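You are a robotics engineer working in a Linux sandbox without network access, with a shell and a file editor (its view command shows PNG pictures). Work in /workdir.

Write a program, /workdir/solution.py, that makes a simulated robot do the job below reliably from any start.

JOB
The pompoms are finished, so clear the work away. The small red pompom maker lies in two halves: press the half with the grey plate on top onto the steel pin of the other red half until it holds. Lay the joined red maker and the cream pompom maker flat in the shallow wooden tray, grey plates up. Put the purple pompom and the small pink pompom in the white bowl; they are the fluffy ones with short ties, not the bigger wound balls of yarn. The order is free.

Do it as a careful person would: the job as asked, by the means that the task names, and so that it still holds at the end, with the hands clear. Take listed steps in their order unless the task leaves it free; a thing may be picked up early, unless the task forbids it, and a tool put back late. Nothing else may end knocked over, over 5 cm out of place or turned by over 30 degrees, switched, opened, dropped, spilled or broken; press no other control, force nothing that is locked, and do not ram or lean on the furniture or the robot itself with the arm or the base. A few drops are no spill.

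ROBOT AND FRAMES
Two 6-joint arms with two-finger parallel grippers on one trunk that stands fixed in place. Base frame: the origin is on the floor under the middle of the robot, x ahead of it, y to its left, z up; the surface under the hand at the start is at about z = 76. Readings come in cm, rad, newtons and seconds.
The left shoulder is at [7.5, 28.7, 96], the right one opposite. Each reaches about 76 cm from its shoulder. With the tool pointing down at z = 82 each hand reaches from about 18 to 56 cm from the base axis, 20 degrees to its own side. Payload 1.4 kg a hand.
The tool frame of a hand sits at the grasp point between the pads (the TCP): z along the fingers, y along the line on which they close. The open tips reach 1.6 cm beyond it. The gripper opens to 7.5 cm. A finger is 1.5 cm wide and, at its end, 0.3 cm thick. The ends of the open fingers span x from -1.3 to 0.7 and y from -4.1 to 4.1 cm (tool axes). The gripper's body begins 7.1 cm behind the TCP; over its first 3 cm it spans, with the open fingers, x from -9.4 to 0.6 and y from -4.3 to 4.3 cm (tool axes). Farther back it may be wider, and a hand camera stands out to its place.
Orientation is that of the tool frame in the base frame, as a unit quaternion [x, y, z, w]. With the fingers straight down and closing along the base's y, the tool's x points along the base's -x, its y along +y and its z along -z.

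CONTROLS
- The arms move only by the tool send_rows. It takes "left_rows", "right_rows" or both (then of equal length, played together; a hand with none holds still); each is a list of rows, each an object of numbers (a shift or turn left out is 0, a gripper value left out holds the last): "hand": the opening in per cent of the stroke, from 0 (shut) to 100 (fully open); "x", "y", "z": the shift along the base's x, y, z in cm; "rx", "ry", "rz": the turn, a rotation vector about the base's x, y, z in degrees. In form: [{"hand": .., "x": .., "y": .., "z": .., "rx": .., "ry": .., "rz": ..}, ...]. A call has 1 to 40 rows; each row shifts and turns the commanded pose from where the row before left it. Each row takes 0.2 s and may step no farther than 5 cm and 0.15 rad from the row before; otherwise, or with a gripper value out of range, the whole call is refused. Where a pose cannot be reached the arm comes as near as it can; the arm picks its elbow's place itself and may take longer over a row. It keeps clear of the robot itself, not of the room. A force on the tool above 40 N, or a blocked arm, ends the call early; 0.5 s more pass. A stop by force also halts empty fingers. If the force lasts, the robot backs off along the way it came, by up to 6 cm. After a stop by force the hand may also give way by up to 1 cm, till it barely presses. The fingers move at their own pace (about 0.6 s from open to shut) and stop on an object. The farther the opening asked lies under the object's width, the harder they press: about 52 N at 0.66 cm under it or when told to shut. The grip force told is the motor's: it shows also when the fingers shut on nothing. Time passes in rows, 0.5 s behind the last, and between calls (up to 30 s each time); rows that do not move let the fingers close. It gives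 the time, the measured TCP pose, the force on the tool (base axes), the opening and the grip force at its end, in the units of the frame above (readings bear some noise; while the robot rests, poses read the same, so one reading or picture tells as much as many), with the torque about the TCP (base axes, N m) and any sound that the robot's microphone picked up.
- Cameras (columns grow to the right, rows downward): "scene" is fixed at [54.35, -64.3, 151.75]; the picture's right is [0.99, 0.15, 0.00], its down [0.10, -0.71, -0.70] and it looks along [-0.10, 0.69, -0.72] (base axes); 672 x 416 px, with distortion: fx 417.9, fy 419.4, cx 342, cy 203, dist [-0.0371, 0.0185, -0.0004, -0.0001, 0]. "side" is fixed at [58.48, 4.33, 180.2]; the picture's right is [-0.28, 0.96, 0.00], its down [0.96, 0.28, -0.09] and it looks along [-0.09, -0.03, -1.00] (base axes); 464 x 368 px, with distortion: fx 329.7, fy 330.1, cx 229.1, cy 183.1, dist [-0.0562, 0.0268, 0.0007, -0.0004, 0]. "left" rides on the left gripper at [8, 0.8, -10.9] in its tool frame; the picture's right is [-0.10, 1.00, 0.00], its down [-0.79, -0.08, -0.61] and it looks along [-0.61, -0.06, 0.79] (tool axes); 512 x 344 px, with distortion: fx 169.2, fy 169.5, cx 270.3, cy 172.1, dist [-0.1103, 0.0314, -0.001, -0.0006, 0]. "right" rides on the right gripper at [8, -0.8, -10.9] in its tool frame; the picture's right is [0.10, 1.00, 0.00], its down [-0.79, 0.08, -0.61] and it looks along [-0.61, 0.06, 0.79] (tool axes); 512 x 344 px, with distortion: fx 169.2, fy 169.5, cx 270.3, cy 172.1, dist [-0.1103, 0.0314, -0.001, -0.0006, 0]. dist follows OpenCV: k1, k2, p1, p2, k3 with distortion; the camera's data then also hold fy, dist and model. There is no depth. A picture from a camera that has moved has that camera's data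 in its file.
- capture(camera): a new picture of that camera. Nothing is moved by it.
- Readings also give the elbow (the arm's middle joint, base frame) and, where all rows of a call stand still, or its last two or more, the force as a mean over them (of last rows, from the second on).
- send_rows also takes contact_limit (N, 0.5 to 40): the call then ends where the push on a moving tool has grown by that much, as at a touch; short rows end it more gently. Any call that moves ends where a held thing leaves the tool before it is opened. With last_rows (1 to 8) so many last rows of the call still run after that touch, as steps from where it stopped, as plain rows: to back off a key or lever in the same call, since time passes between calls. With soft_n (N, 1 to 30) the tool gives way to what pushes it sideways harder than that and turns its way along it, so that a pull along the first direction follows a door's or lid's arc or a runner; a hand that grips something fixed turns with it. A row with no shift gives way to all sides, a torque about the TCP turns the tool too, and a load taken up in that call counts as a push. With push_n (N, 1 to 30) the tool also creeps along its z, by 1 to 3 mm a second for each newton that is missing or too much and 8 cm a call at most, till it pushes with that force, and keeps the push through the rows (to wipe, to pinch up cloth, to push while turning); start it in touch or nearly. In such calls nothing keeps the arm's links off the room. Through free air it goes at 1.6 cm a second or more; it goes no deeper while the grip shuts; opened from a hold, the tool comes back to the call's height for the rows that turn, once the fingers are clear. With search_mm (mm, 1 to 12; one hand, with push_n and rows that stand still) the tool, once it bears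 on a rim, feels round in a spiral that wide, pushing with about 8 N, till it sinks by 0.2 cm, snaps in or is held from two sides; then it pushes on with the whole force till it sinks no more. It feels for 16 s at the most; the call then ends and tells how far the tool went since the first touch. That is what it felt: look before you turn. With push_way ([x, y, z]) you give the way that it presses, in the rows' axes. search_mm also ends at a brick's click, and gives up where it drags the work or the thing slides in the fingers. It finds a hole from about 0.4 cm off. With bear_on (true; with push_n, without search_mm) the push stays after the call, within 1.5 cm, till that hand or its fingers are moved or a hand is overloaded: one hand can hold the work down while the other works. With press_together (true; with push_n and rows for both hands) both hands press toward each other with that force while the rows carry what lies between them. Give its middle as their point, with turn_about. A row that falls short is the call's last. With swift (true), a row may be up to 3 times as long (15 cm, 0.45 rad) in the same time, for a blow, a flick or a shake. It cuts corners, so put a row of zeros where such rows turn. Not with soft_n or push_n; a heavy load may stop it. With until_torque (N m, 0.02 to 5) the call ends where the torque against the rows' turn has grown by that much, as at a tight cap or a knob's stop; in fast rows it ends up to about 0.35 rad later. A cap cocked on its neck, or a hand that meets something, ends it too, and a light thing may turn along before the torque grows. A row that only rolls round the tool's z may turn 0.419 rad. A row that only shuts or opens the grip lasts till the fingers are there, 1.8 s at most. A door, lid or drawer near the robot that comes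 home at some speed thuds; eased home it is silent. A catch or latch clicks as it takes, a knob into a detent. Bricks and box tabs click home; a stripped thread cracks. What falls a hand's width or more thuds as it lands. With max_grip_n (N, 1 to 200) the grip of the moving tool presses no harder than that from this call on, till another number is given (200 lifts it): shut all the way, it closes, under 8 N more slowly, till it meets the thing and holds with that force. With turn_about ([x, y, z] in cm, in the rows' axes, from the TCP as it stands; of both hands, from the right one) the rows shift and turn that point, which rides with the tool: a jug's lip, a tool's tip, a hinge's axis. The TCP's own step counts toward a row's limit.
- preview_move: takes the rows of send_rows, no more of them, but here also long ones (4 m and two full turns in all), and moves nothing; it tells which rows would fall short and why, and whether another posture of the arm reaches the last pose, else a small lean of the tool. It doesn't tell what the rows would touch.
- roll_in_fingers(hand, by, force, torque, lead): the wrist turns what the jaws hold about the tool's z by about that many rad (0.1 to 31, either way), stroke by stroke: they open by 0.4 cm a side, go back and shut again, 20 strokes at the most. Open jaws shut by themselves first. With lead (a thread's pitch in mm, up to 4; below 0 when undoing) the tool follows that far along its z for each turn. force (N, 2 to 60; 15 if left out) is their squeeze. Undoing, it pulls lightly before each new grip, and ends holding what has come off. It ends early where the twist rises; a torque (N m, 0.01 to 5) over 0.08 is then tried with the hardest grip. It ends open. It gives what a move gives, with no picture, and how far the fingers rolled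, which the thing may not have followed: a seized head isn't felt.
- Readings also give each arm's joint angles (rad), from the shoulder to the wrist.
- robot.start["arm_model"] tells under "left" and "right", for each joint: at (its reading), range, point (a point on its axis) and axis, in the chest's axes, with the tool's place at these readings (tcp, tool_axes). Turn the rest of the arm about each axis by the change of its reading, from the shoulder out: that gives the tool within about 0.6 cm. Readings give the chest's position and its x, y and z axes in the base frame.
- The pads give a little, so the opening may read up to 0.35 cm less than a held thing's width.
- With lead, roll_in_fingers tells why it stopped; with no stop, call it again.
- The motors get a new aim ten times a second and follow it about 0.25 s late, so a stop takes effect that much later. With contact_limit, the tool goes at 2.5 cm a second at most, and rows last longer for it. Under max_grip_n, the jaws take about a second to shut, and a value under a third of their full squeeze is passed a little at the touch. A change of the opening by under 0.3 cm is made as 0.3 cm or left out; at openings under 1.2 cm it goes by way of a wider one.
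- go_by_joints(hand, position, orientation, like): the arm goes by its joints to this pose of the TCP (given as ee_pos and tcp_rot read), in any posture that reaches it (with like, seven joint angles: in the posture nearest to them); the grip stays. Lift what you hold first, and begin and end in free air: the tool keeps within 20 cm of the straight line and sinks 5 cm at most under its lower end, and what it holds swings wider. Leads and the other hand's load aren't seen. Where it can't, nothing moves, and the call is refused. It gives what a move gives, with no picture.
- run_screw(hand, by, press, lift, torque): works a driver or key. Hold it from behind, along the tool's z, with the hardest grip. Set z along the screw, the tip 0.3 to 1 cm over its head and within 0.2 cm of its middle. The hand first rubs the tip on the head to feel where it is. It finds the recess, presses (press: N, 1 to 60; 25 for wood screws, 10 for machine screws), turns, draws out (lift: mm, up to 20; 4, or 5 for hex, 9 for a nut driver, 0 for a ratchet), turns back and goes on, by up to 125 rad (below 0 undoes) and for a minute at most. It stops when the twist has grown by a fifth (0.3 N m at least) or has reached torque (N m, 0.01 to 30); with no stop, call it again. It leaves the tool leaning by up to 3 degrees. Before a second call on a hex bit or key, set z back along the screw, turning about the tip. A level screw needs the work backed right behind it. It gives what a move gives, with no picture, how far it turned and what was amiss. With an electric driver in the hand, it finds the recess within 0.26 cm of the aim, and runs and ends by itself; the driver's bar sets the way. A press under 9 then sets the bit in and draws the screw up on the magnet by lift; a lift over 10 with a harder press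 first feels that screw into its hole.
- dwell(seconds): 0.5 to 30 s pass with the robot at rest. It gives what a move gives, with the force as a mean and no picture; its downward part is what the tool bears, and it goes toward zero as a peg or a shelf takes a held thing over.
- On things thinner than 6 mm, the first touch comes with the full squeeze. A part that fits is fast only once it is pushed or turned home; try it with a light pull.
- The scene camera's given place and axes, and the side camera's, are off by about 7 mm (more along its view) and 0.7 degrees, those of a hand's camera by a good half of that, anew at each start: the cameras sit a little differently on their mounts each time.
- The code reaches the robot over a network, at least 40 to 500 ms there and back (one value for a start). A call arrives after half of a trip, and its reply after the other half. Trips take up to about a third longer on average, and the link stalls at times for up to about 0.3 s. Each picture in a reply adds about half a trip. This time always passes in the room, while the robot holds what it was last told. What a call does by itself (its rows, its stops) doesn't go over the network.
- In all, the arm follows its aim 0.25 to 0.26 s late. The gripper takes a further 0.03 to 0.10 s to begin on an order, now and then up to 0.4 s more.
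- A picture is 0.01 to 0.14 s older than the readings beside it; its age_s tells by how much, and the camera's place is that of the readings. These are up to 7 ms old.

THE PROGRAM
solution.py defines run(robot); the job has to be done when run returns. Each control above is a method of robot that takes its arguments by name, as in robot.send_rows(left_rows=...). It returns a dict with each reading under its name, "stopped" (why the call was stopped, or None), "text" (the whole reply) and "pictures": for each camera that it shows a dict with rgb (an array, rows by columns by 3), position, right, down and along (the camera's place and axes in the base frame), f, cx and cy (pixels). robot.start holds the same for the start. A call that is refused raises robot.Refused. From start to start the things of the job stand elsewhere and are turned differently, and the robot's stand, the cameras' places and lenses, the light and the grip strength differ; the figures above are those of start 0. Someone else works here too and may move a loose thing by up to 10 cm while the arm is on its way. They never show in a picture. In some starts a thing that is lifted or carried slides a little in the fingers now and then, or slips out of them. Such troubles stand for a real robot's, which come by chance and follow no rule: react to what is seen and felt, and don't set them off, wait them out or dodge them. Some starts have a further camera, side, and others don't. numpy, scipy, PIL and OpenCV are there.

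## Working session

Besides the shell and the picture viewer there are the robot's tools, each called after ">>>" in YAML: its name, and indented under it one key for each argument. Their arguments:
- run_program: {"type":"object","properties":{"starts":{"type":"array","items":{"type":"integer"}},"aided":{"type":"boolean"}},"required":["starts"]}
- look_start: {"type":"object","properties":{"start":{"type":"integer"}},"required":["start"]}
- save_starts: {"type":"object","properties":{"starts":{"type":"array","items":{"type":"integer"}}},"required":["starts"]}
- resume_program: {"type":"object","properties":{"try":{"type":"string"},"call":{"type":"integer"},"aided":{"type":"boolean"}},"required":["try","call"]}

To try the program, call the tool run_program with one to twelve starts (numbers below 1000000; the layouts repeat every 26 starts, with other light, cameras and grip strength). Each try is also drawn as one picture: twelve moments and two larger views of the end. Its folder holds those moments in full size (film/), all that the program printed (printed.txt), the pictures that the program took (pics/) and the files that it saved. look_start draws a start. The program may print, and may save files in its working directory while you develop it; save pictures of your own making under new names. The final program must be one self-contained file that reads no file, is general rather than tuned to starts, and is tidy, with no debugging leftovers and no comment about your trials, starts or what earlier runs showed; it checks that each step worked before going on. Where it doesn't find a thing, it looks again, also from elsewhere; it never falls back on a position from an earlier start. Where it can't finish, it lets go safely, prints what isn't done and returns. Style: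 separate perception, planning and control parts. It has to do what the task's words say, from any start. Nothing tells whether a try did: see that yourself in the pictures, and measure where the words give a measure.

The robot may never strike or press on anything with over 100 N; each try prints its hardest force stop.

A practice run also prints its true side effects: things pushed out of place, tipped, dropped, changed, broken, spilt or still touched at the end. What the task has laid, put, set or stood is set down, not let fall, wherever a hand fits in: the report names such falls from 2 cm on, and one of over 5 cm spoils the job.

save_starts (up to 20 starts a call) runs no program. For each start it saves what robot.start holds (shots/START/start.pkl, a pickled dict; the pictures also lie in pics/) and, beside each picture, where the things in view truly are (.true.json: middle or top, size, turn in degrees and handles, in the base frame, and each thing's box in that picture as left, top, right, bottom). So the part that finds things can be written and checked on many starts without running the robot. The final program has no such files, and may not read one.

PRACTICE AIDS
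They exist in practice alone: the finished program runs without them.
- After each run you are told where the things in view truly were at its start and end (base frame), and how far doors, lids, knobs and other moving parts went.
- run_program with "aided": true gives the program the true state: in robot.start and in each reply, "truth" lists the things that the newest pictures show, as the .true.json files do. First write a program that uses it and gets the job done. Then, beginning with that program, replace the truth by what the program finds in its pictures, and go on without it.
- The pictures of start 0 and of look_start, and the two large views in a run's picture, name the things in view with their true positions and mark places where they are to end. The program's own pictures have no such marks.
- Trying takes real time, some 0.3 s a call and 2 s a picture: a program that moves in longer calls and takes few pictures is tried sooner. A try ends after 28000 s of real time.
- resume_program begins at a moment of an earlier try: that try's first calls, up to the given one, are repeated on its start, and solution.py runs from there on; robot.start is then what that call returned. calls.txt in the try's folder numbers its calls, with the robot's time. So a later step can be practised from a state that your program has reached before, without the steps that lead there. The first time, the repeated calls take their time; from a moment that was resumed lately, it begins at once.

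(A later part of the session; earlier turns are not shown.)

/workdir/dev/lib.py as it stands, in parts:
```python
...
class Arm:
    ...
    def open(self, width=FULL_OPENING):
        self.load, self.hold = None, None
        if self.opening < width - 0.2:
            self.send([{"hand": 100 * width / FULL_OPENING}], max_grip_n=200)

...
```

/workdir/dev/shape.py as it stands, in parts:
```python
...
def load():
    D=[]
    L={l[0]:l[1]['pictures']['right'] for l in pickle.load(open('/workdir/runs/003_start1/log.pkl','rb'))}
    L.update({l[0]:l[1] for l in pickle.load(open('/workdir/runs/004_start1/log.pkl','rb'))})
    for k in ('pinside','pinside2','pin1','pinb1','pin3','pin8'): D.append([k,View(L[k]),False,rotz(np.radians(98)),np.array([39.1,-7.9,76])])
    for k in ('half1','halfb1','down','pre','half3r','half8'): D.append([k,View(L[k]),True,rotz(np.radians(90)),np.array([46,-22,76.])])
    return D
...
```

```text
truly, at the start (base frame, cm): pompom maker middle [51.0, -17.0, 76.8], turned 7.0 degrees; wooden tray top [33.9, 25.7, 76.3], turned -46.0 degrees; pompom middle [65.9, -10.2, 78.6]; bowl top [58.9, -32.2, 76.8], turned 99.0 degrees; pompom middle [53.3, 10.0, 78.0]; wooden tray middle [33.9, 25.7, 77.5], turned -46.0 degrees; pompom maker half middle [41.0, -22.0, 76.8], turned -90.0 degrees; red first upper arch middle [40.3, -22.4, 76.5], turned to 0.0 degrees (shut 0.0, open 180.0); cream first upper arch middle [55.9, -4.3, 78.1], turned to 0.0 degrees (shut 0.0, open 180.0); pompom tie middle [58.0, 7.3, 76.4]; pompom maker half middle [57.0, -4.0, 78.5], turned -90.0 degrees; cream first lower arch middle [55.9, -4.3, 77.2], turned to 0.0 degrees (shut 0.0, open 180.0); red second upper arch middle [41.7, -21.7, 76.5], turned to 0.0 degrees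 (shut 0.0, open 180.0); index card middle [52.5, -65.5, 76.1], turned -87.0 degrees; cream second upper arch middle [58.1, -3.7, 78.1], turned to 0.0 degrees (shut 0.0, open 180.0); cream second lower arch middle [58.1, -3.7, 77.2], turned to 0.0 degrees (shut 0.0, open 180.0)
truly, at the end (base frame, cm): wooden tray top [33.9, 25.7, 76.3], turned -46.0 degrees; pompom middle [60.2, -32.7, 79.4]; bowl top [58.9, -32.2, 76.8], turned 99.0 degrees; pompom middle [55.4, -30.6, 80.6]; pompom maker half middle [30.0, 30.4, 78.9], turned -106.0 degrees; red first upper arch middle [29.2, 30.2, 78.6], turned to 0.0 degrees (shut 0.0, open 180.0); red second upper arch middle [30.7, 30.5, 78.6], turned to 0.0 degrees (shut 0.0, open 180.0); red first lower arch middle [29.2, 30.2, 77.5], turned to 0.0 degrees (shut 0.0, open 180.0); red second lower arch middle [30.7, 30.5, 77.5], turned to 0.0 degrees (shut 0.0, open 180.0); wooden tray middle [33.9, 25.7, 77.5], turned -46.0 degrees; cream first upper arch middle [37.0, 21.8, 78.5], turned to 0.0 degrees (shut 0.0, open 180.0); pompom maker half middle [38.1, 21.5, 78.9], turned -120.0 degrees; cream first lower arch middle [37.0, 21.8, 77.6], turned to 0.0 degrees (shut 0.0, open 180.0); cream second upper arch middle [39.2, 21.3, 78.5], turned to 0.0 degrees (shut 0.0, open 180.0); cream second lower arch middle [39.2, 21.3, 77.6], turned to 0.0 degrees (shut 0.0, open 180.0); orange first upper arch middle [54.9, 40.4, 78.1], turned to 0.0 degrees (shut 0.0, open 180.0)
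truly, parts that move: red first upper arch turns from 0 (shut) to 180 (open) degrees: 0 at the start, 0 to 0 on the way, 0 at the end; cream first upper arch turns from 0 (shut) to 180 (open) degrees: 0 at the start, 0 to 0 on the way, 0 at the end; cream first lower arch turns from 0 (shut) to 180 (open) degrees: 0 at the start, 0 to 0 on the way, 0 at the end; red second upper arch turns from 0 (shut) to 180 (open) degrees: 0 at the start, 0 to 0 on the way, 0 at the end; cream second upper arch turns from 0 (shut) to 180 (open) degrees: 0 at the start, 0 to 0 on the way, 0 at the end; cream second lower arch turns from 0 (shut) to 180 (open) degrees: 0 at the start, 0 to 0 on the way, 0 at the end; orange first upper arch turns from 0 (shut) to 180 (open) degrees: 0 at the start, 0 to 0 on the way, 0 at the end; orange first lower arch turns from 0 (shut) to 180 (open) degrees: 0 at the start, 0 to 0 on the way, 0 at the end
Done: both makers lie in the tray and both pompoms in the bowl.

start 225586: the program ran to its end; ended at 668 s after 448 calls; force stops 0; side effects: none; picture: runs/032_start225586/film.png
truly, at the start (base frame, cm): pompom maker middle [53.1, -10.5, 76.8], turned 178.0 degrees; wooden tray top [34.1, 21.5, 76.3], turned 41.0 degrees; pompom middle [65.9, -5.2, 78.6]; bowl top [67.9, -23.7, 76.8], turned -26.0 degrees; pompom middle [53.3, 15.0, 78.0]; wooden tray middle [34.1, 21.5, 77.5], turned 41.0 degrees; pompom tie middle [58.0, 12.3, 76.4]; cream first upper arch middle [55.9, 0.7, 78.1], turned to 0.0 degrees (shut 0.0, open 180.0); pompom maker half middle [57.0, 1.0, 78.5], turned -90.0 degrees; cream first lower arch middle [55.9, 0.7, 77.2], turned to 0.0 degrees (shut 0.0, open 180.0); index card middle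 [52.5, -60.5, 76.1], turned -87.0 degrees; cream second upper arch middle [58.1, 1.3, 78.1], turned to 0.0 degrees (shut 0.0, open 180.0); cream second lower arch middle [58.1, 1.3, 77.2], turned to 0.0 degrees (shut 0.0, open 180.0); pompom maker half middle [41.0, -17.0, 76.8], turned -90.0 degrees; red first upper arch middle [40.3, -17.3, 76.5], turned to 0.0 degrees (shut 0.0, open 180.0); red first lower arch middle [52.8, -9.8, 77.1], turned to 0.0 degrees (shut 0.0, open 180.0)
truly, at the end (base frame, cm): wooden tray top [34.2, 21.5, 76.3], turned 40.0 degrees; pompom middle [69.7, -23.5, 79.8]; bowl top [67.9, -23.7, 76.8], turned -26.0 degrees; pompom middle [64.6, -23.1, 79.7]; pompom maker half middle [39.5, 24.1, 78.9], turned -109.0 degrees; red first upper arch middle [38.8, 24.0, 78.6], turned to 0.0 degrees (shut 0.0, open 180.0); red second upper arch middle [40.3, 24.2, 78.6], turned to 0.0 degrees (shut 0.0, open 180.0); red first lower arch middle [38.8, 24.0, 77.5], turned to 0.0 degrees (shut 0.0, open 180.0); pompom maker half middle [30.3, 18.6, 78.9], turned -79.0 degrees; wooden tray middle [34.2, 21.5, 77.5], turned 40.0 degrees; cream second upper arch middle [31.3, 19.1, 78.5], turned to 0.0 degrees (shut 0.0, open 180.0); red second lower arch middle [40.3, 24.2, 77.5], turned to 0.0 degrees (shut 0.0, open 180.0); cream first upper arch middle [29.3, 18.0, 78.5], turned to 0.0 degrees (shut 0.0, open 180.0); cream second lower arch middle [31.3, 19.1, 77.6], turned to 0.0 degrees (shut 0.0, open 180.0); cream first lower arch middle [29.3, 18.0, 77.6], turned to 0.0 degrees (shut 0.0, open 180.0); orange first upper arch middle [54.9, 45.4, 78.1], turned to 0.0 degrees (shut 0.0, open 180.0)
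truly, parts that move: cream first upper arch turns from 0 (shut) to 180 (open) degrees: 0 at the start, 0 to 0 on the way, 0 at the end; cream first lower arch turns from 0 (shut) to 180 (open) degrees: 0 at the start, 0 to 0 on the way, 0 at the end; cream second upper arch turns from 0 (shut) to 180 (open) degrees: 0 at the start, 0 to 0 on the way, 0 at the end; cream second lower arch turns from 0 (shut) to 180 (open) degrees: 0 at the start, 0 to 0 on the way, 0 at the end; red first upper arch turns from 0 (shut) to 180 (open) degrees: 0 at the start, 0 to 0 on the way, 0 at the end; red first lower arch turns from 0 (shut) to 180 (open) degrees: 0 at the start, 0 to 0 on the way, 0 at the end; orange first upper arch turns from 0 (shut) to 180 (open) degrees: 0 at the start, 0 to 0 on the way, 0 at the end; orange first lower arch turns from 0 (shut) to 180 (open) degrees: 0 at the start, 0 to 0 on the way, 0 at the end
Done: both makers lie in the tray and both pompoms in the bowl.

start 3288: the program ran to its end; ended at 528 s after 324 calls; force stops 0; side effects: none; picture: runs/032_start3288/film.png
truly, at the start (base frame, cm): pompom maker middle [37.2, -10.0, 76.8], turned 32.0 degrees; wooden tray top [39.0, 24.6, 76.3], turned 155.0 degrees; pompom maker middle [62.0, -4.0, 76.8], turned -90.0 degrees; pompom middle [70.9, -10.2, 78.6]; bowl top [68.0, -31.3, 76.8], turned -121.0 degrees; pompom middle [58.3, 10.0, 78.0]; red second lower arch middle [36.5, -9.6, 77.1], turned to 0.0 degrees (shut 0.0, open 180.0); red first lower arch middle [37.8, -10.4, 77.1], turned to 0.0 degrees (shut 0.0, open 180.0); pompom maker half middle [46.0, -22.0, 76.8], turned -90.0 degrees; red first upper arch middle [45.3, -22.4, 76.5],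 turned to 0.0 degrees (shut 0.0, open 180.0); red second upper arch middle [46.7, -21.7, 76.5], turned to 0.0 degrees (shut 0.0, open 180.0); wooden tray middle [39.0, 24.6, 77.5], turned 155.0 degrees; cream first upper arch middle [60.9, -4.3, 78.1], turned to 0.0 degrees (shut 0.0, open 180.0); pompom maker half middle [62.0, -4.0, 78.5], turned -90.0 degrees; cream first lower arch middle [60.9, -4.3, 77.2], turned to 0.0 degrees (shut 0.0, open 180.0); cream second upper arch middle [63.1, -3.7, 78.1], turned to 0.0 degrees (shut 0.0, open 180.0)
truly, at the end (base frame, cm): pompom maker middle [34.0, 27.4, 77.2], turned -114.0 degrees; wooden tray top [39.1, 24.6, 76.3], turned 155.0 degrees; pompom maker middle [44.3, 21.6, 77.2], turned -117.0 degrees; pompom middle [69.3, -31.1, 79.4]; bowl top [68.0, -31.3, 76.8], turned -121.0 degrees; pompom middle [64.2, -31.5, 80.1]; pompom maker half middle [34.0, 27.4, 78.9], turned -114.0 degrees; red first upper arch middle [33.2, 27.4, 78.6], turned to 0.0 degrees (shut 0.0, open 180.0); red second upper arch middle [34.8, 27.5, 78.6], turned to 0.0 degrees (shut 0.0, open 180.0); red first lower arch middle [33.2, 27.4, 77.5], turned to 0.0 degrees (shut 0.0, open 180.0); red second lower arch middle [34.8, 27.5, 77.5], turned to 0.0 degrees (shut 0.0, open 180.0); wooden tray middle [39.1, 24.6, 77.5], turned 155.0 degrees; cream first upper arch middle [43.1, 21.8, 78.5], turned to 0.0 degrees (shut 0.0, open 180.0); pompom maker half middle [44.3, 21.6, 78.9], turned -118.0 degrees; cream first lower arch middle [43.1, 21.8, 77.6], turned to 0.0 degrees (shut 0.0, open 180.0); cream second upper arch middle [45.4, 21.4, 78.5], turned to 0.0 degrees (shut 0.0, open 180.0)
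truly, parts that move: red second lower arch turns from 0 (shut) to 180 (open) degrees: 0 at the start, 0 to 0 on the way, 0 at the end; red first lower arch turns from 0 (shut) to 180 (open) degrees: 0 at the start, 0 to 0 on the way, 0 at the end; red first upper arch turns from 0 (shut) to 180 (open) degrees: 0 at the start, 0 to 0 on the way, 0 at the end; red second upper arch turns from 0 (shut) to 180 (open) degrees: 0 at the start, 0 to 0 on the way, 0 at the end; cream first upper arch turns from 0 (shut) to 180 (open) degrees: 0 at the start, 0 to 0 on the way, 0 at the end; cream first lower arch turns from 0 (shut) to 180 (open) degrees: 0 at the start, 0 to 0 on the way, 0 at the end; cream second upper arch turns from 0 (shut) to 180 (open) degrees: 0 at the start, 0 to 0 on the way, 0 at the end; orange first upper arch turns from 0 (shut) to 180 (open) degrees: 0 at the start, 0 to 0 on the way, 0 at the end
Done: both makers lie in the tray and both pompoms in the bowl.

start 9321: the program ran to its end; ended at 602 s after 388 calls; force stops 0; side effects: none; picture: runs/032_start9321/film.png
truly, at the start (base frame, cm): pompom maker middle [37.6, -3.6, 76.8], turned 134.0 degrees; wooden tray top [37.8, 13.5, 76.3], turned 11.0 degrees; pompom middle [70.9, -5.2, 78.6]; bowl top [59.0, -19.0, 76.8], turned 100.0 degrees; pompom middle [58.3, 15.0, 78.0]; red second lower arch middle [37.4, -4.3, 77.1], turned to 0.0 degrees (shut 0.0, open 180.0); wooden tray middle [37.8, 13.5, 77.5], turned 11.0 degrees; red first lower arch middle [37.8, -2.9, 77.1], turned to 0.0 degrees (shut 0.0, open 180.0); pompom maker half middle [46.0, -17.0, 76.8], turned -90.0 degrees; red first upper arch middle [45.3, -17.4, 76.5], turned to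 0.0 degrees (shut 0.0, open 180.0); red second upper arch middle [46.7, -16.7, 76.5], turned to 0.0 degrees (shut 0.0, open 180.0); cereal bowl middle [59.0, -19.0, 79.4], turned 100.0 degrees; cream first upper arch middle [60.9, 0.7, 78.1], turned to 0.0 degrees (shut 0.0, open 180.0); pompom maker half middle [62.0, 1.0, 78.5], turned -90.0 degrees; cream first lower arch middle [60.9, 0.7, 77.2], turned to 0.0 degrees (shut 0.0, open 180.0); cream second upper arch middle [63.1, 1.3, 78.1], turned to 0.0 degrees (shut 0.0, open 180.0)
truly, at the end (base frame, cm): pompom maker middle [32.3, 12.5, 77.2], turned -38.0 degrees; wooden tray top [37.8, 13.5, 76.3], turned 11.0 degrees; pompom maker middle [44.7, 14.9, 77.2], turned -108.0 degrees; pompom middle [60.6, -18.8, 79.5]; bowl top [59.0, -19.0, 76.8], turned 100.0 degrees; pompom middle [55.5, -19.4, 79.7]; red first upper arch middle [32.4, 13.2, 78.6], turned to 0.0 degrees (shut 0.0, open 180.0); pompom maker half middle [32.3, 12.5, 78.9], turned 146.0 degrees; red second lower arch middle [32.5, 13.2, 77.5], turned to 0.0 degrees (shut 0.0, open 180.0); red second upper arch middle [32.3, 11.7, 78.6], turned to 0.0 degrees (shut 0.0, open 180.0); red first lower arch middle [32.2, 11.7, 77.5], turned to 0.0 degrees (shut 0.0, open 180.0); wooden tray middle [37.8, 13.5, 77.5], turned 11.0 degrees; orange first upper arch middle [59.9, 45.4, 78.1], turned to 0.0 degrees (shut 0.0, open 180.0); cream first upper arch middle [43.6, 14.9, 78.5], turned to 0.0 degrees (shut 0.0, open 180.0); pompom maker half middle [44.7, 14.9, 78.9], turned -108.0 degrees; orange first lower arch middle [59.9, 45.4, 77.2], turned to 0.0 degrees (shut 0.0, open 180.0)
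truly, parts that move: red second lower arch turns from 0 (shut) to 180 (open) degrees: 0 at the start, 0 to 0 on the way, 0 at the end; red first lower arch turns from 0 (shut) to 180 (open) degrees: 0 at the start, 0 to 0 on the way, 0 at the end; red first upper arch turns from 0 (shut) to 180 (open) degrees: 0 at the start, 0 to 0 on the way, 0 at the end; red second upper arch turns from 0 (shut) to 180 (open) degrees: 0 at the start, 0 to 0 on the way, 0 at the end; cream first upper arch turns from 0 (shut) to 180 (open) degrees: 0 at the start, 0 to 0 on the way, 0 at the end; cream first lower arch turns from 0 (shut) to 180 (open) degrees: 0 at the start, 0 to 0 on the way, 0 at the end; cream second upper arch turns from 0 (shut) to 180 (open) degrees: 0 at the start, 0 to 0 on the way, 0 at the end; orange first upper arch turns from 0 (shut) to 180 (open) degrees: 0 at the start, 0 to 0 on the way, 0 at the end
Done: both makers lie in the tray and both pompoms in the bowl.

start 357150: the program ran to its end; ended at 650 s after 386 calls; force stops 0; side effects: none; picture: runs/032_start357150/film.png
truly, at the start (base frame, cm): pompom maker middle [41.9, -1.2, 76.8], turned 133.0 degrees; wooden tray top [36.8, 31.7, 76.3], turned 175.0 degrees; pompom middle [65.9, -5.2, 78.6]; bowl top [59.3, -23.4, 76.8], turned -42.0 degrees; pompom middle [53.3, 15.0, 78.0]; pompom maker half middle [41.0, -17.0, 76.8], turned -90.0 degrees; red first upper arch middle [40.3, -17.4, 76.5], turned to 0.0 degrees (shut 0.0, open 180.0); wooden tray middle [36.8, 31.7, 77.5], turned 175.0 degrees; red second lower arch middle [41.6, -1.9, 77.1], turned to 0.0 degrees (shut 0.0, open 180.0); red second upper arch middle [41.7, -16.7, 76.5], turned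 to 0.0 degrees (shut 0.0, open 180.0); red first lower arch middle [42.2, -0.5, 77.1], turned to 0.0 degrees (shut 0.0, open 180.0); pompom tie middle [58.0, 12.3, 76.4]; cream first upper arch middle [55.9, 0.7, 78.1], turned to 0.0 degrees (shut 0.0, open 180.0); pompom maker half middle [57.0, 1.0, 78.5], turned -90.0 degrees; cream first lower arch middle [55.9, 0.7, 77.2], turned to 0.0 degrees (shut 0.0, open 180.0); cream second upper arch middle [58.1, 1.3, 78.1], turned to 0.0 degrees (shut 0.0, open 180.0)
truly, at the end (base frame, cm): wooden tray top [36.6, 31.7, 76.3], turned 175.0 degrees; pompom middle [61.0, -24.1, 79.6]; bowl top [59.3, -23.4, 76.8], turned -42.0 degrees; pompom middle [56.2, -22.2, 79.6]; pompom maker half middle [30.4, 32.2, 78.9], turned 25.0 degrees; red second upper arch middle [29.8, 32.7, 78.6], turned to 0.0 degrees (shut 0.0, open 180.0); red first lower arch middle [29.8, 32.7, 77.5], turned to 0.0 degrees (shut 0.0, open 180.0); red first upper arch middle [31.0, 31.8, 78.6], turned to 0.0 degrees (shut 0.0, open 180.0); wooden tray middle [36.6, 31.7, 77.5], turned 175.0 degrees; cream first upper arch middle [42.2, 31.2, 78.5], turned to 0.0 degrees (shut 0.0, open 180.0); pompom maker half middle [43.2, 30.8, 78.9], turned -126.0 degrees; cream first lower arch middle [42.2, 31.2, 77.6], turned to 0.0 degrees (shut 0.0, open 180.0); cream second upper arch middle [44.3, 30.4, 78.5], turned to 0.0 degrees (shut 0.0, open 180.0); cream second lower arch middle [44.3, 30.4, 77.6], turned to 0.0 degrees (shut 0.0, open 180.0); orange first upper arch middle [54.9, 45.4, 78.1], turned to 0.0 degrees (shut 0.0, open 180.0); orange first lower arch middle [54.9, 45.4, 77.2], turned to 0.0 degrees (shut 0.0, open 180.0)
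truly, parts that move: red first upper arch turns from 0 (shut) to 180 (open) degrees: 0 at the start, 0 to 0 on the way, 0 at the end; red second lower arch turns from 0 (shut) to 180 (open) degrees: 0 at the start, 0 to 0 on the way, 0 at the end; red second upper arch turns from 0 (shut) to 180 (open) degrees: 0 at the start, 0 to 0 on the way, 0 at the end; red first lower arch turns from 0 (shut) to 180 (open) degrees: 0 at the start, 0 to 0 on the way, 0 at the end; cream first upper arch turns from 0 (shut) to 180 (open) degrees: 0 at the start, 0 to 0 on the way, 0 at the end; cream first lower arch turns from 0 (shut) to 180 (open) degrees: 0 at the start, 0 to 0 on the way, 0 at the end; cream second upper arch turns from 0 (shut) to 180 (open) degrees: 0 at the start, 0 to 0 on the way, 0 at the end; orange first upper arch turns from 0 (shut) to 180 (open) degrees: 0 at the start, 0 to 0 on the way, 0 at the end
Done: both makers lie in the tray and both pompoms in the bowl.

start 367421: the program ran to its end; ended at 563 s after 333 calls; force stops 0; side effects: none; picture: runs/032_start367421/film.png
truly, at the start (base frame, cm): pompom maker middle [41.5, -7.8, 76.8], turned 174.0 degrees; wooden tray top [33.2, 28.8, 76.3], turned -83.0 degrees; pompom middle [65.9, -5.2, 78.6]; bowl top [58.7, -25.2, 76.8], turned -11.0 degrees; pompom middle [53.3, 15.0, 78.0]; wooden tray middle [33.2, 28.8, 77.5], turned -83.0 degrees; red first lower arch middle [41.2, -7.1, 77.1], turned to 0.0 degrees (shut 0.0, open 180.0); red second lower arch middle [41.8, -8.5, 77.1], turned to 0.0 degrees (shut 0.0, open 180.0); pompom maker half middle [41.0, -17.0, 76.8], turned -90.0 degrees; cream first upper arch middle [55.9, 0.7, 78.1], turned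 to 0.0 degrees (shut 0.0, open 180.0); red first upper arch middle [40.3, -17.4, 76.5], turned to 0.0 degrees (shut 0.0, open 180.0); red second upper arch middle [41.7, -16.7, 76.5], turned to 0.0 degrees (shut 0.0, open 180.0); index card middle [52.5, -60.5, 76.1], turned -87.0 degrees; pompom maker half middle [57.0, 1.0, 78.5], turned -90.0 degrees; cream first lower arch middle [55.9, 0.7, 77.2], turned to 0.0 degrees (shut 0.0, open 180.0); cream second upper arch middle [58.1, 1.3, 78.1], turned to 0.0 degrees (shut 0.0, open 180.0)
truly, at the end (base frame, cm): wooden tray top [33.2, 28.8, 76.3], turned -83.0 degrees; pompom middle [60.6, -24.8, 79.6]; bowl top [58.7, -25.2, 76.8], turned -11.0 degrees; pompom middle [55.7, -26.8, 79.9]; pompom maker half middle [32.2, 34.9, 78.9], turned -52.0 degrees; red second upper arch middle [32.5, 35.6, 78.6], turned to 0.0 degrees (shut 0.0, open 180.0); red first upper arch middle [31.9, 34.3, 78.6], turned to 0.0 degrees (shut 0.0, open 180.0); red second lower arch middle [31.8, 34.3, 77.5], turned to 0.0 degrees (shut 0.0, open 180.0); wooden tray middle [33.2, 28.8, 77.5], turned -83.0 degrees; pompom maker half middle [34.3, 24.6, 78.9], turned -99.0 degrees; cream first upper arch middle [33.2, 24.4, 78.5], turned to 0.0 degrees (shut 0.0, open 180.0); cream second upper arch middle [35.5, 24.8, 78.5], turned to 0.0 degrees (shut 0.0, open 180.0); cream first lower arch middle [33.2, 24.4, 77.6], turned to 0.0 degrees (shut 0.0, open 180.0); cream second lower arch middle [35.5, 24.8, 77.6], turned to 0.0 degrees (shut 0.0, open 180.0); orange first upper arch middle [54.9, 45.4, 78.1], turned to 0.0 degrees (shut 0.0, open 180.0); orange first lower arch middle [54.9, 45.4, 77.2], turned to 0.0 degrees (shut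 0.0, open 180.0)
truly, parts that move: red first lower arch turns from 0 (shut) to 180 (open) degrees: 0 at the start, 0 to 0 on the way, 0 at the end; red second lower arch turns from 0 (shut) to 180 (open) degrees: 0 at the start, 0 to 0 on the way, 0 at the end; cream first upper arch turns from 0 (shut) to 180 (open) degrees: 0 at the start, 0 to 0 on the way, 0 at the end; red first upper arch turns from 0 (shut) to 180 (open) degrees: 0 at the start, 0 to 0 on the way, 0 at the end; red second upper arch turns from 0 (shut) to 180 (open) degrees: 0 at the start, 0 to 0 on the way, 0 at the end; cream first lower arch turns from 0 (shut) to 180 (open) degrees: 0 at the start, 0 to 0 on the way, 0 at the end; cream second upper arch turns from 0 (shut) to 180 (open) degrees: 0 at the start, 0 to 0 on the way, 0 at the end; orange first upper arch turns from 0 (shut) to 180 (open) degrees: 0 at the start, 0 to 0 on the way, 0 at the end
Done: both makers lie in the tray and both pompoms in the bowl.

start 282870: the program ran to its end; ended at 581 s after 375 calls; force stops 0; side effects: none; picture: runs/032_start282870/film.png
truly, at the start (base frame, cm): pompom maker middle [36.1, -6.7, 76.8], turned 151.0 degrees; wooden tray top [34.8, 28.5, 76.3], turned -80.0 degrees; pompom middle [65.9, -5.2, 78.6]; bowl top [56.5, -29.2, 76.8], turned -1.0 degrees; pompom middle [53.3, 15.0, 78.0]; red second lower arch middle [36.1, -7.5, 77.1], turned to 0.0 degrees (shut 0.0, open 180.0); pompom maker half middle [41.0, -17.0, 76.8], turned -90.0 degrees; red first lower arch middle [36.1, -5.9, 77.1], turned to 0.0 degrees (shut 0.0, open 180.0); red first upper arch middle [40.3, -17.4, 76.5], turned to 0.0 degrees (shut 0.0, open 180.0); red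 second upper arch middle [41.7, -16.7, 76.5], turned to 0.0 degrees (shut 0.0, open 180.0); wooden tray middle [34.8, 28.5, 77.5], turned -80.0 degrees; cereal bowl middle [56.5, -29.2, 79.4], turned -1.0 degrees; cream first upper arch middle [55.9, 0.7, 78.1], turned to 0.0 degrees (shut 0.0, open 180.0); pompom maker half middle [57.0, 1.0, 78.5], turned -90.0 degrees; cream first lower arch middle [55.9, 0.7, 77.2], turned to 0.0 degrees (shut 0.0, open 180.0); cream second upper arch middle [58.1, 1.3, 78.1], turned to 0.0 degrees (shut 0.0, open 180.0)
truly, at the end (base frame, cm): wooden tray top [34.8, 28.5, 76.3], turned -80.0 degrees; pompom middle [57.3, -29.8, 79.5]; bowl top [56.5, -29.2, 76.8], turned -1.0 degrees; pompom middle [52.9, -27.4, 80.9]; pompom maker half middle [33.7, 34.6, 78.9], turned -50.0 degrees; red second upper arch middle [34.0, 35.3, 78.6], turned to 0.0 degrees (shut 0.0, open 180.0); red first upper arch middle [33.5, 33.9, 78.6], turned to 0.0 degrees (shut 0.0, open 180.0); red first lower arch middle [33.4, 33.9, 77.5], turned to 0.0 degrees (shut 0.0, open 180.0); wooden tray middle [34.8, 28.5, 77.5], turned -80.0 degrees; pompom maker half middle [35.3, 23.8, 78.9], turned -108.0 degrees; cream first upper arch middle [34.2, 23.8, 78.5], turned to 0.0 degrees (shut 0.0, open 180.0); cream first lower arch middle [34.2, 23.8, 77.6], turned to 0.0 degrees (shut 0.0, open 180.0); cream second upper arch middle [36.5, 23.7, 78.5], turned to 0.0 degrees (shut 0.0, open 180.0); cream second lower arch middle [36.5, 23.7, 77.6], turned to 0.0 degrees (shut 0.0, open 180.0); orange first upper arch middle [54.9, 45.4, 78.1], turned to 0.0 degrees (shut 0.0, open 180.0); orange first lower arch middle [54.9, 45.4, 77.2], turned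 to 0.0 degrees (shut 0.0, open 180.0)
truly, parts that move: red second lower arch turns from 0 (shut) to 180 (open) degrees: 0 at the start, 0 to 0 on the way, 0 at the end; red first lower arch turns from 0 (shut) to 180 (open) degrees: 0 at the start, 0 to 0 on the way, 0 at the end; red first upper arch turns from 0 (shut) to 180 (open) degrees: 0 at the start, 0 to 0 on the way, 0 at the end; red second upper arch turns from 0 (shut) to 180 (open) degrees: 0 at the start, 0 to 0 on the way, 0 at the end; cream first upper arch turns from 0 (shut) to 180 (open) degrees: 0 at the start, 0 to 0 on the way, 0 at the end; cream first lower arch turns from 0 (shut) to 180 (open) degrees: 0 at the start, 0 to 0 on the way, 0 at the end; cream second upper arch turns from 0 (shut) to 180 (open) degrees: 0 at the start, 0 to 0 on the way, 0 at the end; orange first upper arch turns from 0 (shut) to 180 (open) degrees: 0 at the start, 0 to 0 on the way, 0 at the end
Looking again: the fingers have missed the pink pompom.
Done: both makers lie in the tray and both pompoms in the bowl.

start 283937: the program ran to its end; ended at 468 s after 318 calls; force stops 0; side effects: none; picture: runs/032_start283937/film.png
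truly, at the start (base frame, cm): pompom maker middle [27.9, 3.1, 76.8], turned -139.0 degrees; wooden tray top [33.1, 31.8, 76.3], turned -102.0 degrees; pompom middle [60.9, -0.2, 78.6]; bowl top [60.2, -19.7, 76.8], turned -34.0 degrees; pompom middle [48.3, 20.0, 78.0]; pompom maker half middle [36.0, -12.0, 76.8], turned -90.0 degrees; red second lower arch middle [28.6, 2.8, 77.1], turned to 0.0 degrees (shut 0.0, open 180.0); red first lower arch middle [27.2, 3.4, 77.1], turned to 0.0 degrees (shut 0.0, open 180.0); red first upper arch middle [35.3, -12.4, 76.5], turned to 0.0 degrees (shut 0.0, open 180.0); red second upper arch middle [36.7, -11.7, 76.5], turned to 0.0 degrees (shut 0.0, open 180.0); wooden tray middle [33.1, 31.8, 77.5], turned -102.0 degrees; pompom maker half middle [52.0, 6.0, 78.5], turned -90.0 degrees; cream first upper arch middle [50.9, 5.7, 78.1], turned to 0.0 degrees (shut 0.0, open 180.0); cream first lower arch middle [50.9, 5.7, 77.2], turned to 0.0 degrees (shut 0.0, open 180.0); cream second upper arch middle [53.1, 6.3, 78.1], turned to 0.0 degrees (shut 0.0, open 180.0); pompom tie middle [53.0, 17.3, 76.4]
truly, at the end (base frame, cm): wooden tray top [33.2, 31.8, 76.3], turned -103.0 degrees; pompom middle [61.8, -19.7, 79.5]; bowl top [60.2, -19.7, 76.8], turned -34.0 degrees; pompom middle [56.6, -20.1, 80.2]; pompom maker half middle [34.5, 37.4, 78.9], turned 106.0 degrees; red second upper arch middle [33.9, 36.9, 78.6], turned to 0.0 degrees (shut 0.0, open 180.0); red first upper arch middle [35.0, 37.9, 78.6], turned to 0.0 degrees (shut 0.0, open 180.0); red second lower arch middle [34.0, 36.9, 77.5], turned to 0.0 degrees (shut 0.0, open 180.0); red first lower arch middle [35.0, 38.0, 77.5], turned to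 0.0 degrees (shut 0.0, open 180.0); wooden tray middle [33.2, 31.8, 77.5], turned -103.0 degrees; cream first upper arch middle [31.5, 27.2, 78.5], turned to 0.0 degrees (shut 0.0, open 180.0); pompom maker half middle [31.9, 26.1, 78.9], turned -178.0 degrees; cream first lower arch middle [31.5, 27.2, 77.6], turned to 0.0 degrees (shut 0.0, open 180.0); cream second upper arch middle [32.2, 25.0, 78.5], turned to 0.0 degrees (shut 0.0, open 180.0); cream second lower arch middle [32.2, 25.0, 77.6], turned to 0.0 degrees (shut 0.0, open 180.0); orange first upper arch middle [49.9, 50.4, 78.1], turned to 0.0 degrees (shut 0.0, open 180.0)
truly, parts that move: red second lower arch turns from 0 (shut) to 180 (open) degrees: 0 at the start, 0 to 0 on the way, 0 at the end; red first lower arch turns from 0 (shut) to 180 (open) degrees: 0 at the start, 0 to 0 on the way, 0 at the end; red first upper arch turns from 0 (shut) to 180 (open) degrees: 0 at the start, 0 to 0 on the way, 0 at the end; red second upper arch turns from 0 (shut) to 180 (open) degrees: 0 at the start, 0 to 0 on the way, 0 at the end; cream first upper arch turns from 0 (shut) to 180 (open) degrees: 0 at the start, 0 to 0 on the way, 0 at the end; cream first lower arch turns from 0 (shut) to 180 (open) degrees: 0 at the start, 0 to 0 on the way, 0 at the end; cream second upper arch turns from 0 (shut) to 180 (open) degrees: 0 at the start, 0 to 0 on the way, 0 at the end; cream second lower arch turns from 0 (shut) to 180 (open) degrees: 0 at the start, 0 to 0 on the way, 0 at the end
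Done: both makers lie in the tray and both pompoms in the bowl.

start 493213: the program ran to its end; ended at 489 s after 329 calls; force stops 0; side effects: none; picture: runs/032_start493213/film.png
truly, at the start (base frame, cm): pompom maker middle [34.8, -6.7, 76.8], turned 138.0 degrees; wooden tray top [32.8, 25.9, 76.3], turned -102.0 degrees; pompom middle [65.9, -5.2, 78.6]; bowl top [66.0, -25.7, 76.8], turned 149.0 degrees; pompom middle [53.3, 15.0, 78.0]; red second lower arch middle [34.6, -7.4, 77.1], turned to 0.0 degrees (shut 0.0, open 180.0); pompom maker half middle [41.0, -17.0, 76.8], turned -90.0 degrees; red first lower arch middle [35.0, -6.0, 77.1], turned to 0.0 degrees (shut 0.0, open 180.0); wooden tray middle [32.8, 25.9, 77.5], turned -102.0 degrees; red first upper arch middle [40.3, -17.4, 76.5], turned to 0.0 degrees (shut 0.0, open 180.0); red second upper arch middle [41.7, -16.7, 76.5], turned to 0.0 degrees (shut 0.0, open 180.0); pompom tie middle [58.0, 12.3, 76.4]; cream first upper arch middle [55.9, 0.7, 78.1], turned to 0.0 degrees (shut 0.0, open 180.0); pompom maker half middle [57.0, 1.0, 78.5], turned -90.0 degrees; cream second upper arch middle [58.1, 1.3, 78.1], turned to 0.0 degrees (shut 0.0, open 180.0); cream second lower arch middle [58.1, 1.3, 77.2], turned to 0.0 degrees (shut 0.0, open 180.0)
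truly, at the end (base frame, cm): wooden tray top [32.9, 25.9, 76.3], turned -102.0 degrees; pompom middle [67.4, -25.6, 79.4]; bowl top [66.0, -25.7, 76.8], turned 149.0 degrees; pompom middle [62.3, -26.1, 80.4]; pompom maker half middle [34.3, 31.6, 78.9], turned 108.0 degrees; red first upper arch middle [34.8, 32.1, 78.6], turned to 0.0 degrees (shut 0.0, open 180.0); red second upper arch middle [33.7, 31.0, 78.6], turned to 0.0 degrees (shut 0.0, open 180.0); red second lower arch middle [34.8, 32.2, 77.5], turned to 0.0 degrees (shut 0.0, open 180.0); red first lower arch middle [33.8, 31.0, 77.5], turned to 0.0 degrees (shut 0.0, open 180.0); wooden tray middle [32.9, 25.9, 77.5], turned -102.0 degrees; pompom maker half middle [31.7, 20.3, 78.9], turned -57.0 degrees; cream second upper arch middle [32.5, 21.2, 78.5], turned to 0.0 degrees (shut 0.0, open 180.0); cream second lower arch middle [32.5, 21.2, 77.6], turned to 0.0 degrees (shut 0.0, open 180.0); cream first upper arch middle [31.0, 19.5, 78.5], turned to 0.0 degrees (shut 0.0, open 180.0); cream first lower arch middle [31.0, 19.5, 77.6], turned to 0.0 degrees (shut 0.0, open 180.0); orange first upper arch middle [54.9, 45.4, 78.1], turned to 0.0 degrees (shut 0.0, open 180.0)
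truly, parts that move: red second lower arch turns from 0 (shut) to 180 (open) degrees: 0 at the start, 0 to 0 on the way, 0 at the end; red first lower arch turns from 0 (shut) to 180 (open) degrees: 0 at the start, 0 to 0 on the way, 0 at the end; red first upper arch turns from 0 (shut) to 180 (open) degrees: 0 at the start, 0 to 0 on the way, 0 at the end; red second upper arch turns from 0 (shut) to 180 (open) degrees: 0 at the start, 0 to 0 on the way, 0 at the end; cream first upper arch turns from 0 (shut) to 180 (open) degrees: 0 at the start, 0 to 0 on the way, 0 at the end; cream second upper arch turns from 0 (shut) to 180 (open) degrees: 0 at the start, 0 to 0 on the way, 0 at the end; cream second lower arch turns from 0 (shut) to 180 (open) degrees: 0 at the start, 0 to 0 on the way, 0 at the end; orange first upper arch turns from 0 (shut) to 180 (open) degrees: 0 at the start, 0 to 0 on the way, 0 at the end
Done: both makers lie in the tray and both pompoms in the bowl.
```

View /workdir/runs/032_start282870/film.png

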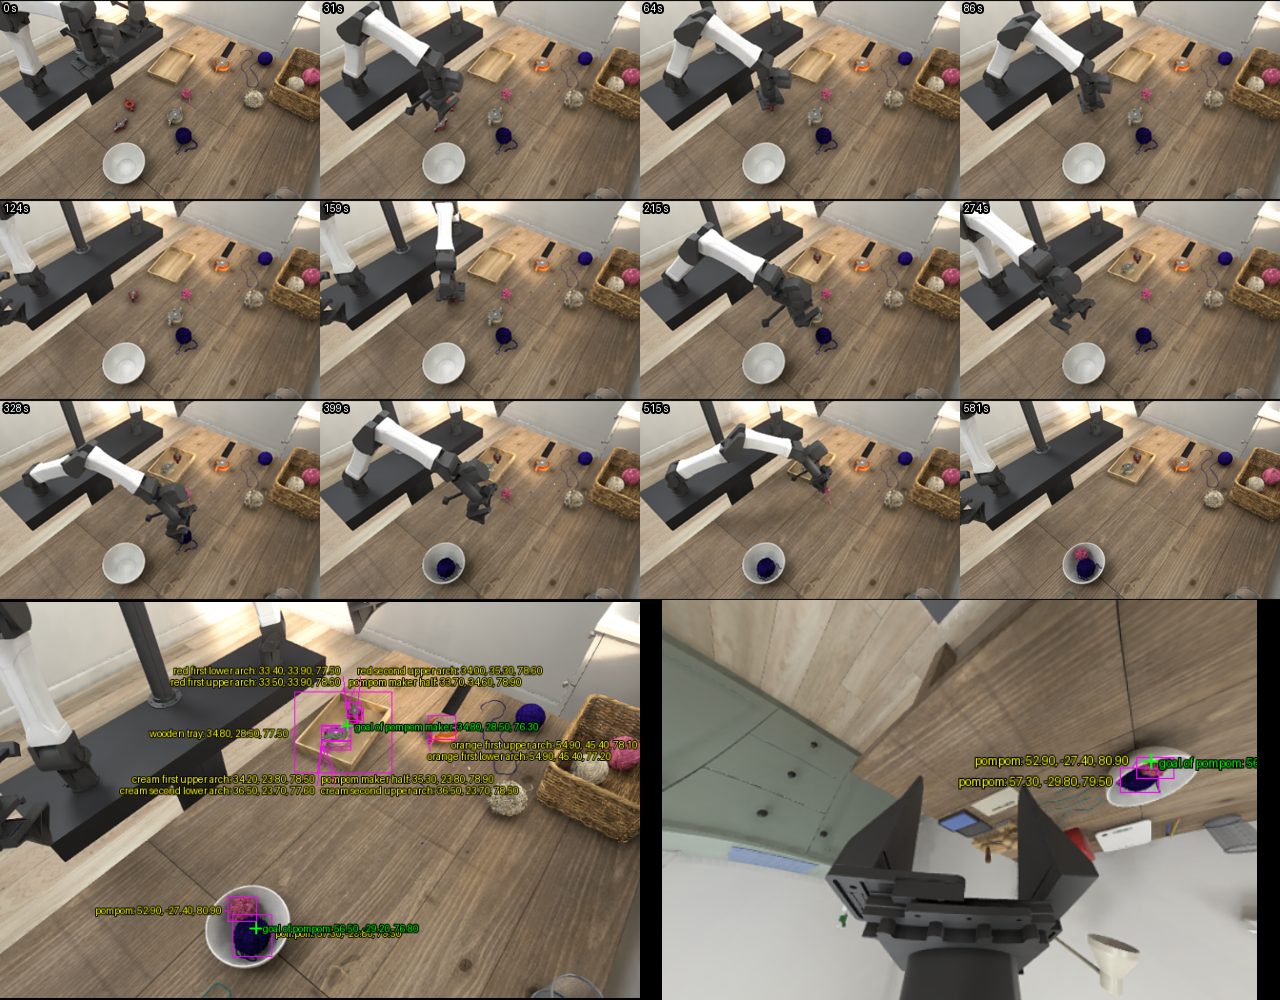

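View /workdir/runs/032_start758217/film.png

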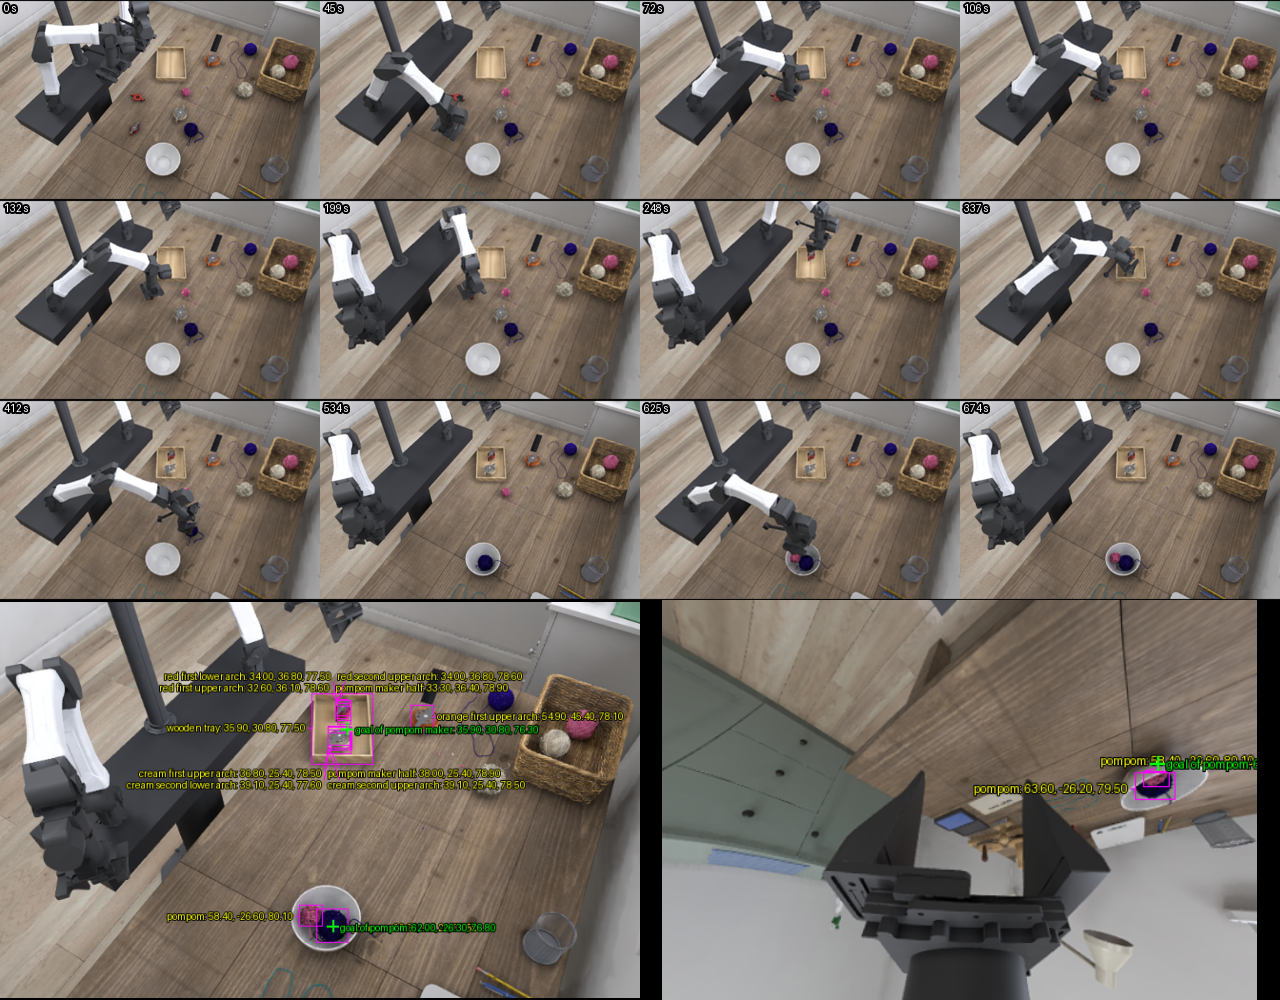

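```bash
cd /workdir; ls runs/032_start282870/film; ls runs/032_start282870/pics/*.png | xargs -n1 basename | tail -22 | tr '\n' ' '; echo; ls runs/032_start758217/pics/*.png | xargs -n1 basename | tail -22 | tr '\n' ' '
```

```text
00_0s.png
01_31s.png
02_64s.png
03_86s.png
04_124s.png
05_159s.png
06_215s.png
07_274s.png
08_328s.png
09_399s.png
10_515s.png
11_581s.png
237_right.png 264_right.png 267_right.png 290_right.png 292_scene.png 293_side.png 297_right.png 303_right.png 307_right.png 310_right.png 348_scene.png 349_side.png 353_right.png 356_right.png 360_right.png 381_right.png 383_right.png 404_right.png 406_scene.png 407_side.png 409_left.png 412_right.png 
235_right.png 238_right.png 241_right.png 266_right.png 269_right.png 291_right.png 293_scene.png 294_side.png 298_right.png 302_right.png 305_right.png 312_scene.png 313_side.png 316_right.png 320_right.png 342_right.png 344_right.png 364_right.png 366_scene.png 367_side.png 369_left.png 372_right.png 
```

```bash
cd /workdir && python3 - <<'EOF'
import cv2, numpy as np, json
ims=[]
for run,ids in (('282870',[297,303,307,310,356,360]),('758217',[298,302,305,316,320])):
    for i in ids:
        im=cv2.imread(f'runs/032_start{run}/pics/{i}_right.png'); j=json.load(open(f'runs/032_start{run}/pics/{i}_right.json'))
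        print(run,i,np.round(j['position'],1),np.round(j['along'],2))
        cv2.putText(im,f'{run}/{i}',(5,20),0,0.6,(0,255,0),2); ims.append(im)
while len(ims)%3: ims.append(np.zeros_like(ims[0]))
cv2.imwrite('v/s.png',np.vstack([np.hstack(ims[k:k+3]) for k in range(0,len(ims),3)]))
print(j.keys())
EOF
sed -n '/^def pompom/,/^HOMES/p' src/b_shapes.py
```

```text
282870 297 [44.   6.6 89.8] [ 0.67  0.74 -0.06]
282870 303 [44.5  7.2 83.8] [0.66 0.75 0.01]
282870 307 [44.8  7.9 84.1] [0.66 0.75 0.  ]
282870 310 [45.2  8.2 83.9] [0.66 0.75 0.  ]
282870 356 [38.1 11.6 85.3] [ 0.95  0.32 -0.06]
282870 360 [38.5 11.7 84.8] [ 0.95  0.32 -0.06]
758217 298 [45.6  6.4 88.8] [0.67 0.74 0.03]
758217 302 [44.8  7.5 83.4] [0.66 0.75 0.02]
758217 305 [45.3  7.1 83.2] [0.67 0.75 0.01]
758217 316 [46.8  2.6 89.1] [ 0.46  0.89 -0.05]
758217 320 [46.3  2.8 86. ] [ 0.44  0.89 -0.05]
dict_keys(['position', 'right', 'down', 'along', 'f', 'cx', 'cy', 'fy', 'dist', 'model', 'age_s'])
def pompom(colour, radius, centre_z, edge):
    return Kind(f"{colour} pompom", "pompom", [Piece(ball(radius, centre_z), 0, edge)],
                [(colour, circle(radius / 2, centre_z))], radius, centre_z + radius,
                grip_height=centre_z, grip_depth=1.6, confined=(colour,), least_score=0.3)


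TRAY_OUTER, TRAY_INNER, TRAY_FLOOR, TRAY_HEIGHT = np.array([13.0, 8.5]), np.array([12.4, 7.9]), 0.4, 3.0
BOWL_OUTSIDE = np.array([(3.0, 0.0), (4.6, 1.0), (6.1, 2.7), (7.1, 4.8), (7.5, 6.8)])
BOWL_INSIDE = np.array([(2.7, 0.8), (4.4, 1.5), (5.7, 2.9), (6.7, 4.9), (7.1, 6.8)])
BOWL_RIM = circle(*BOWL_OUTSIDE[-1], count=48)

PIN_HALF = Kind("red half with the pin", "maker", pin_half(), [("red", circle(1.55, 1.5))],
                radius=2.28, height=PIN_TOP, half_length=4.4, grip_height=1.05, grip_depth=0.7)
PLATE_HALF = Kind("red half with the grey plate", "maker", upper_half(RED_SIZE, RED_EDGE, GREY_ON_RED),
                  [("grey", circle(0.6, 1.6))],
                  radius=2.28, height=1.6, half_length=4.4, grip_height=0.6, grip_depth=0.45)
RED_MAKER = Kind("red maker", "maker", whole_maker(RED_SIZE, RED_EDGE, GREY_ON_RED), [("grey", circle(0.6, 3.3))],
                 radius=2.28, height=3.3, half_length=4.4, grip_height=1.6, grip_depth=1.15)
CREAM_MAKER = Kind("cream maker", "maker", whole_maker(CREAM_SIZE, CREAM_EDGE, GREY_ON_CREAM),
                   [("grey", circle(1.0, 3.3))], radius=3.28, height=3.3, half_length=5.4,
                   grip_height=1.6, grip_depth=1.15, confined=("grey", "orange"), least_score=0.35)
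PURPLE_POMPOM = pompom("purple", 3.15, 2.6, PURPLE_EDGE)
PINK_POMPOM = pompom("pink", 2.25, 2.0, PINK_EDGE)
BOWL = Kind("white bowl", "bowl",
            [Piece(lathe(BOWL_OUTSIDE, count=48), 0, WHITE_EDGE), Piece(BOWL_RIM, MARK, WHITE_RIM_EDGE)],
            [("grey", circle(6.0, 6.8))], radius=7.5, height=6.8, least_score=0.55)
TRAY = Kind("wooden tray", "tray", tray_strips(), [("pale", circle(5.0, 1.5))],
            radius=TRAY_OUTER[1], height=TRAY_HEIGHT, half_length=TRAY_OUTER[0], least_score=0.55)
HOMES = {RED_MAKER: TRAY, CREAM_MAKER: TRAY, PURPLE_POMPOM: BOWL, PINK_POMPOM: BOWL}
```

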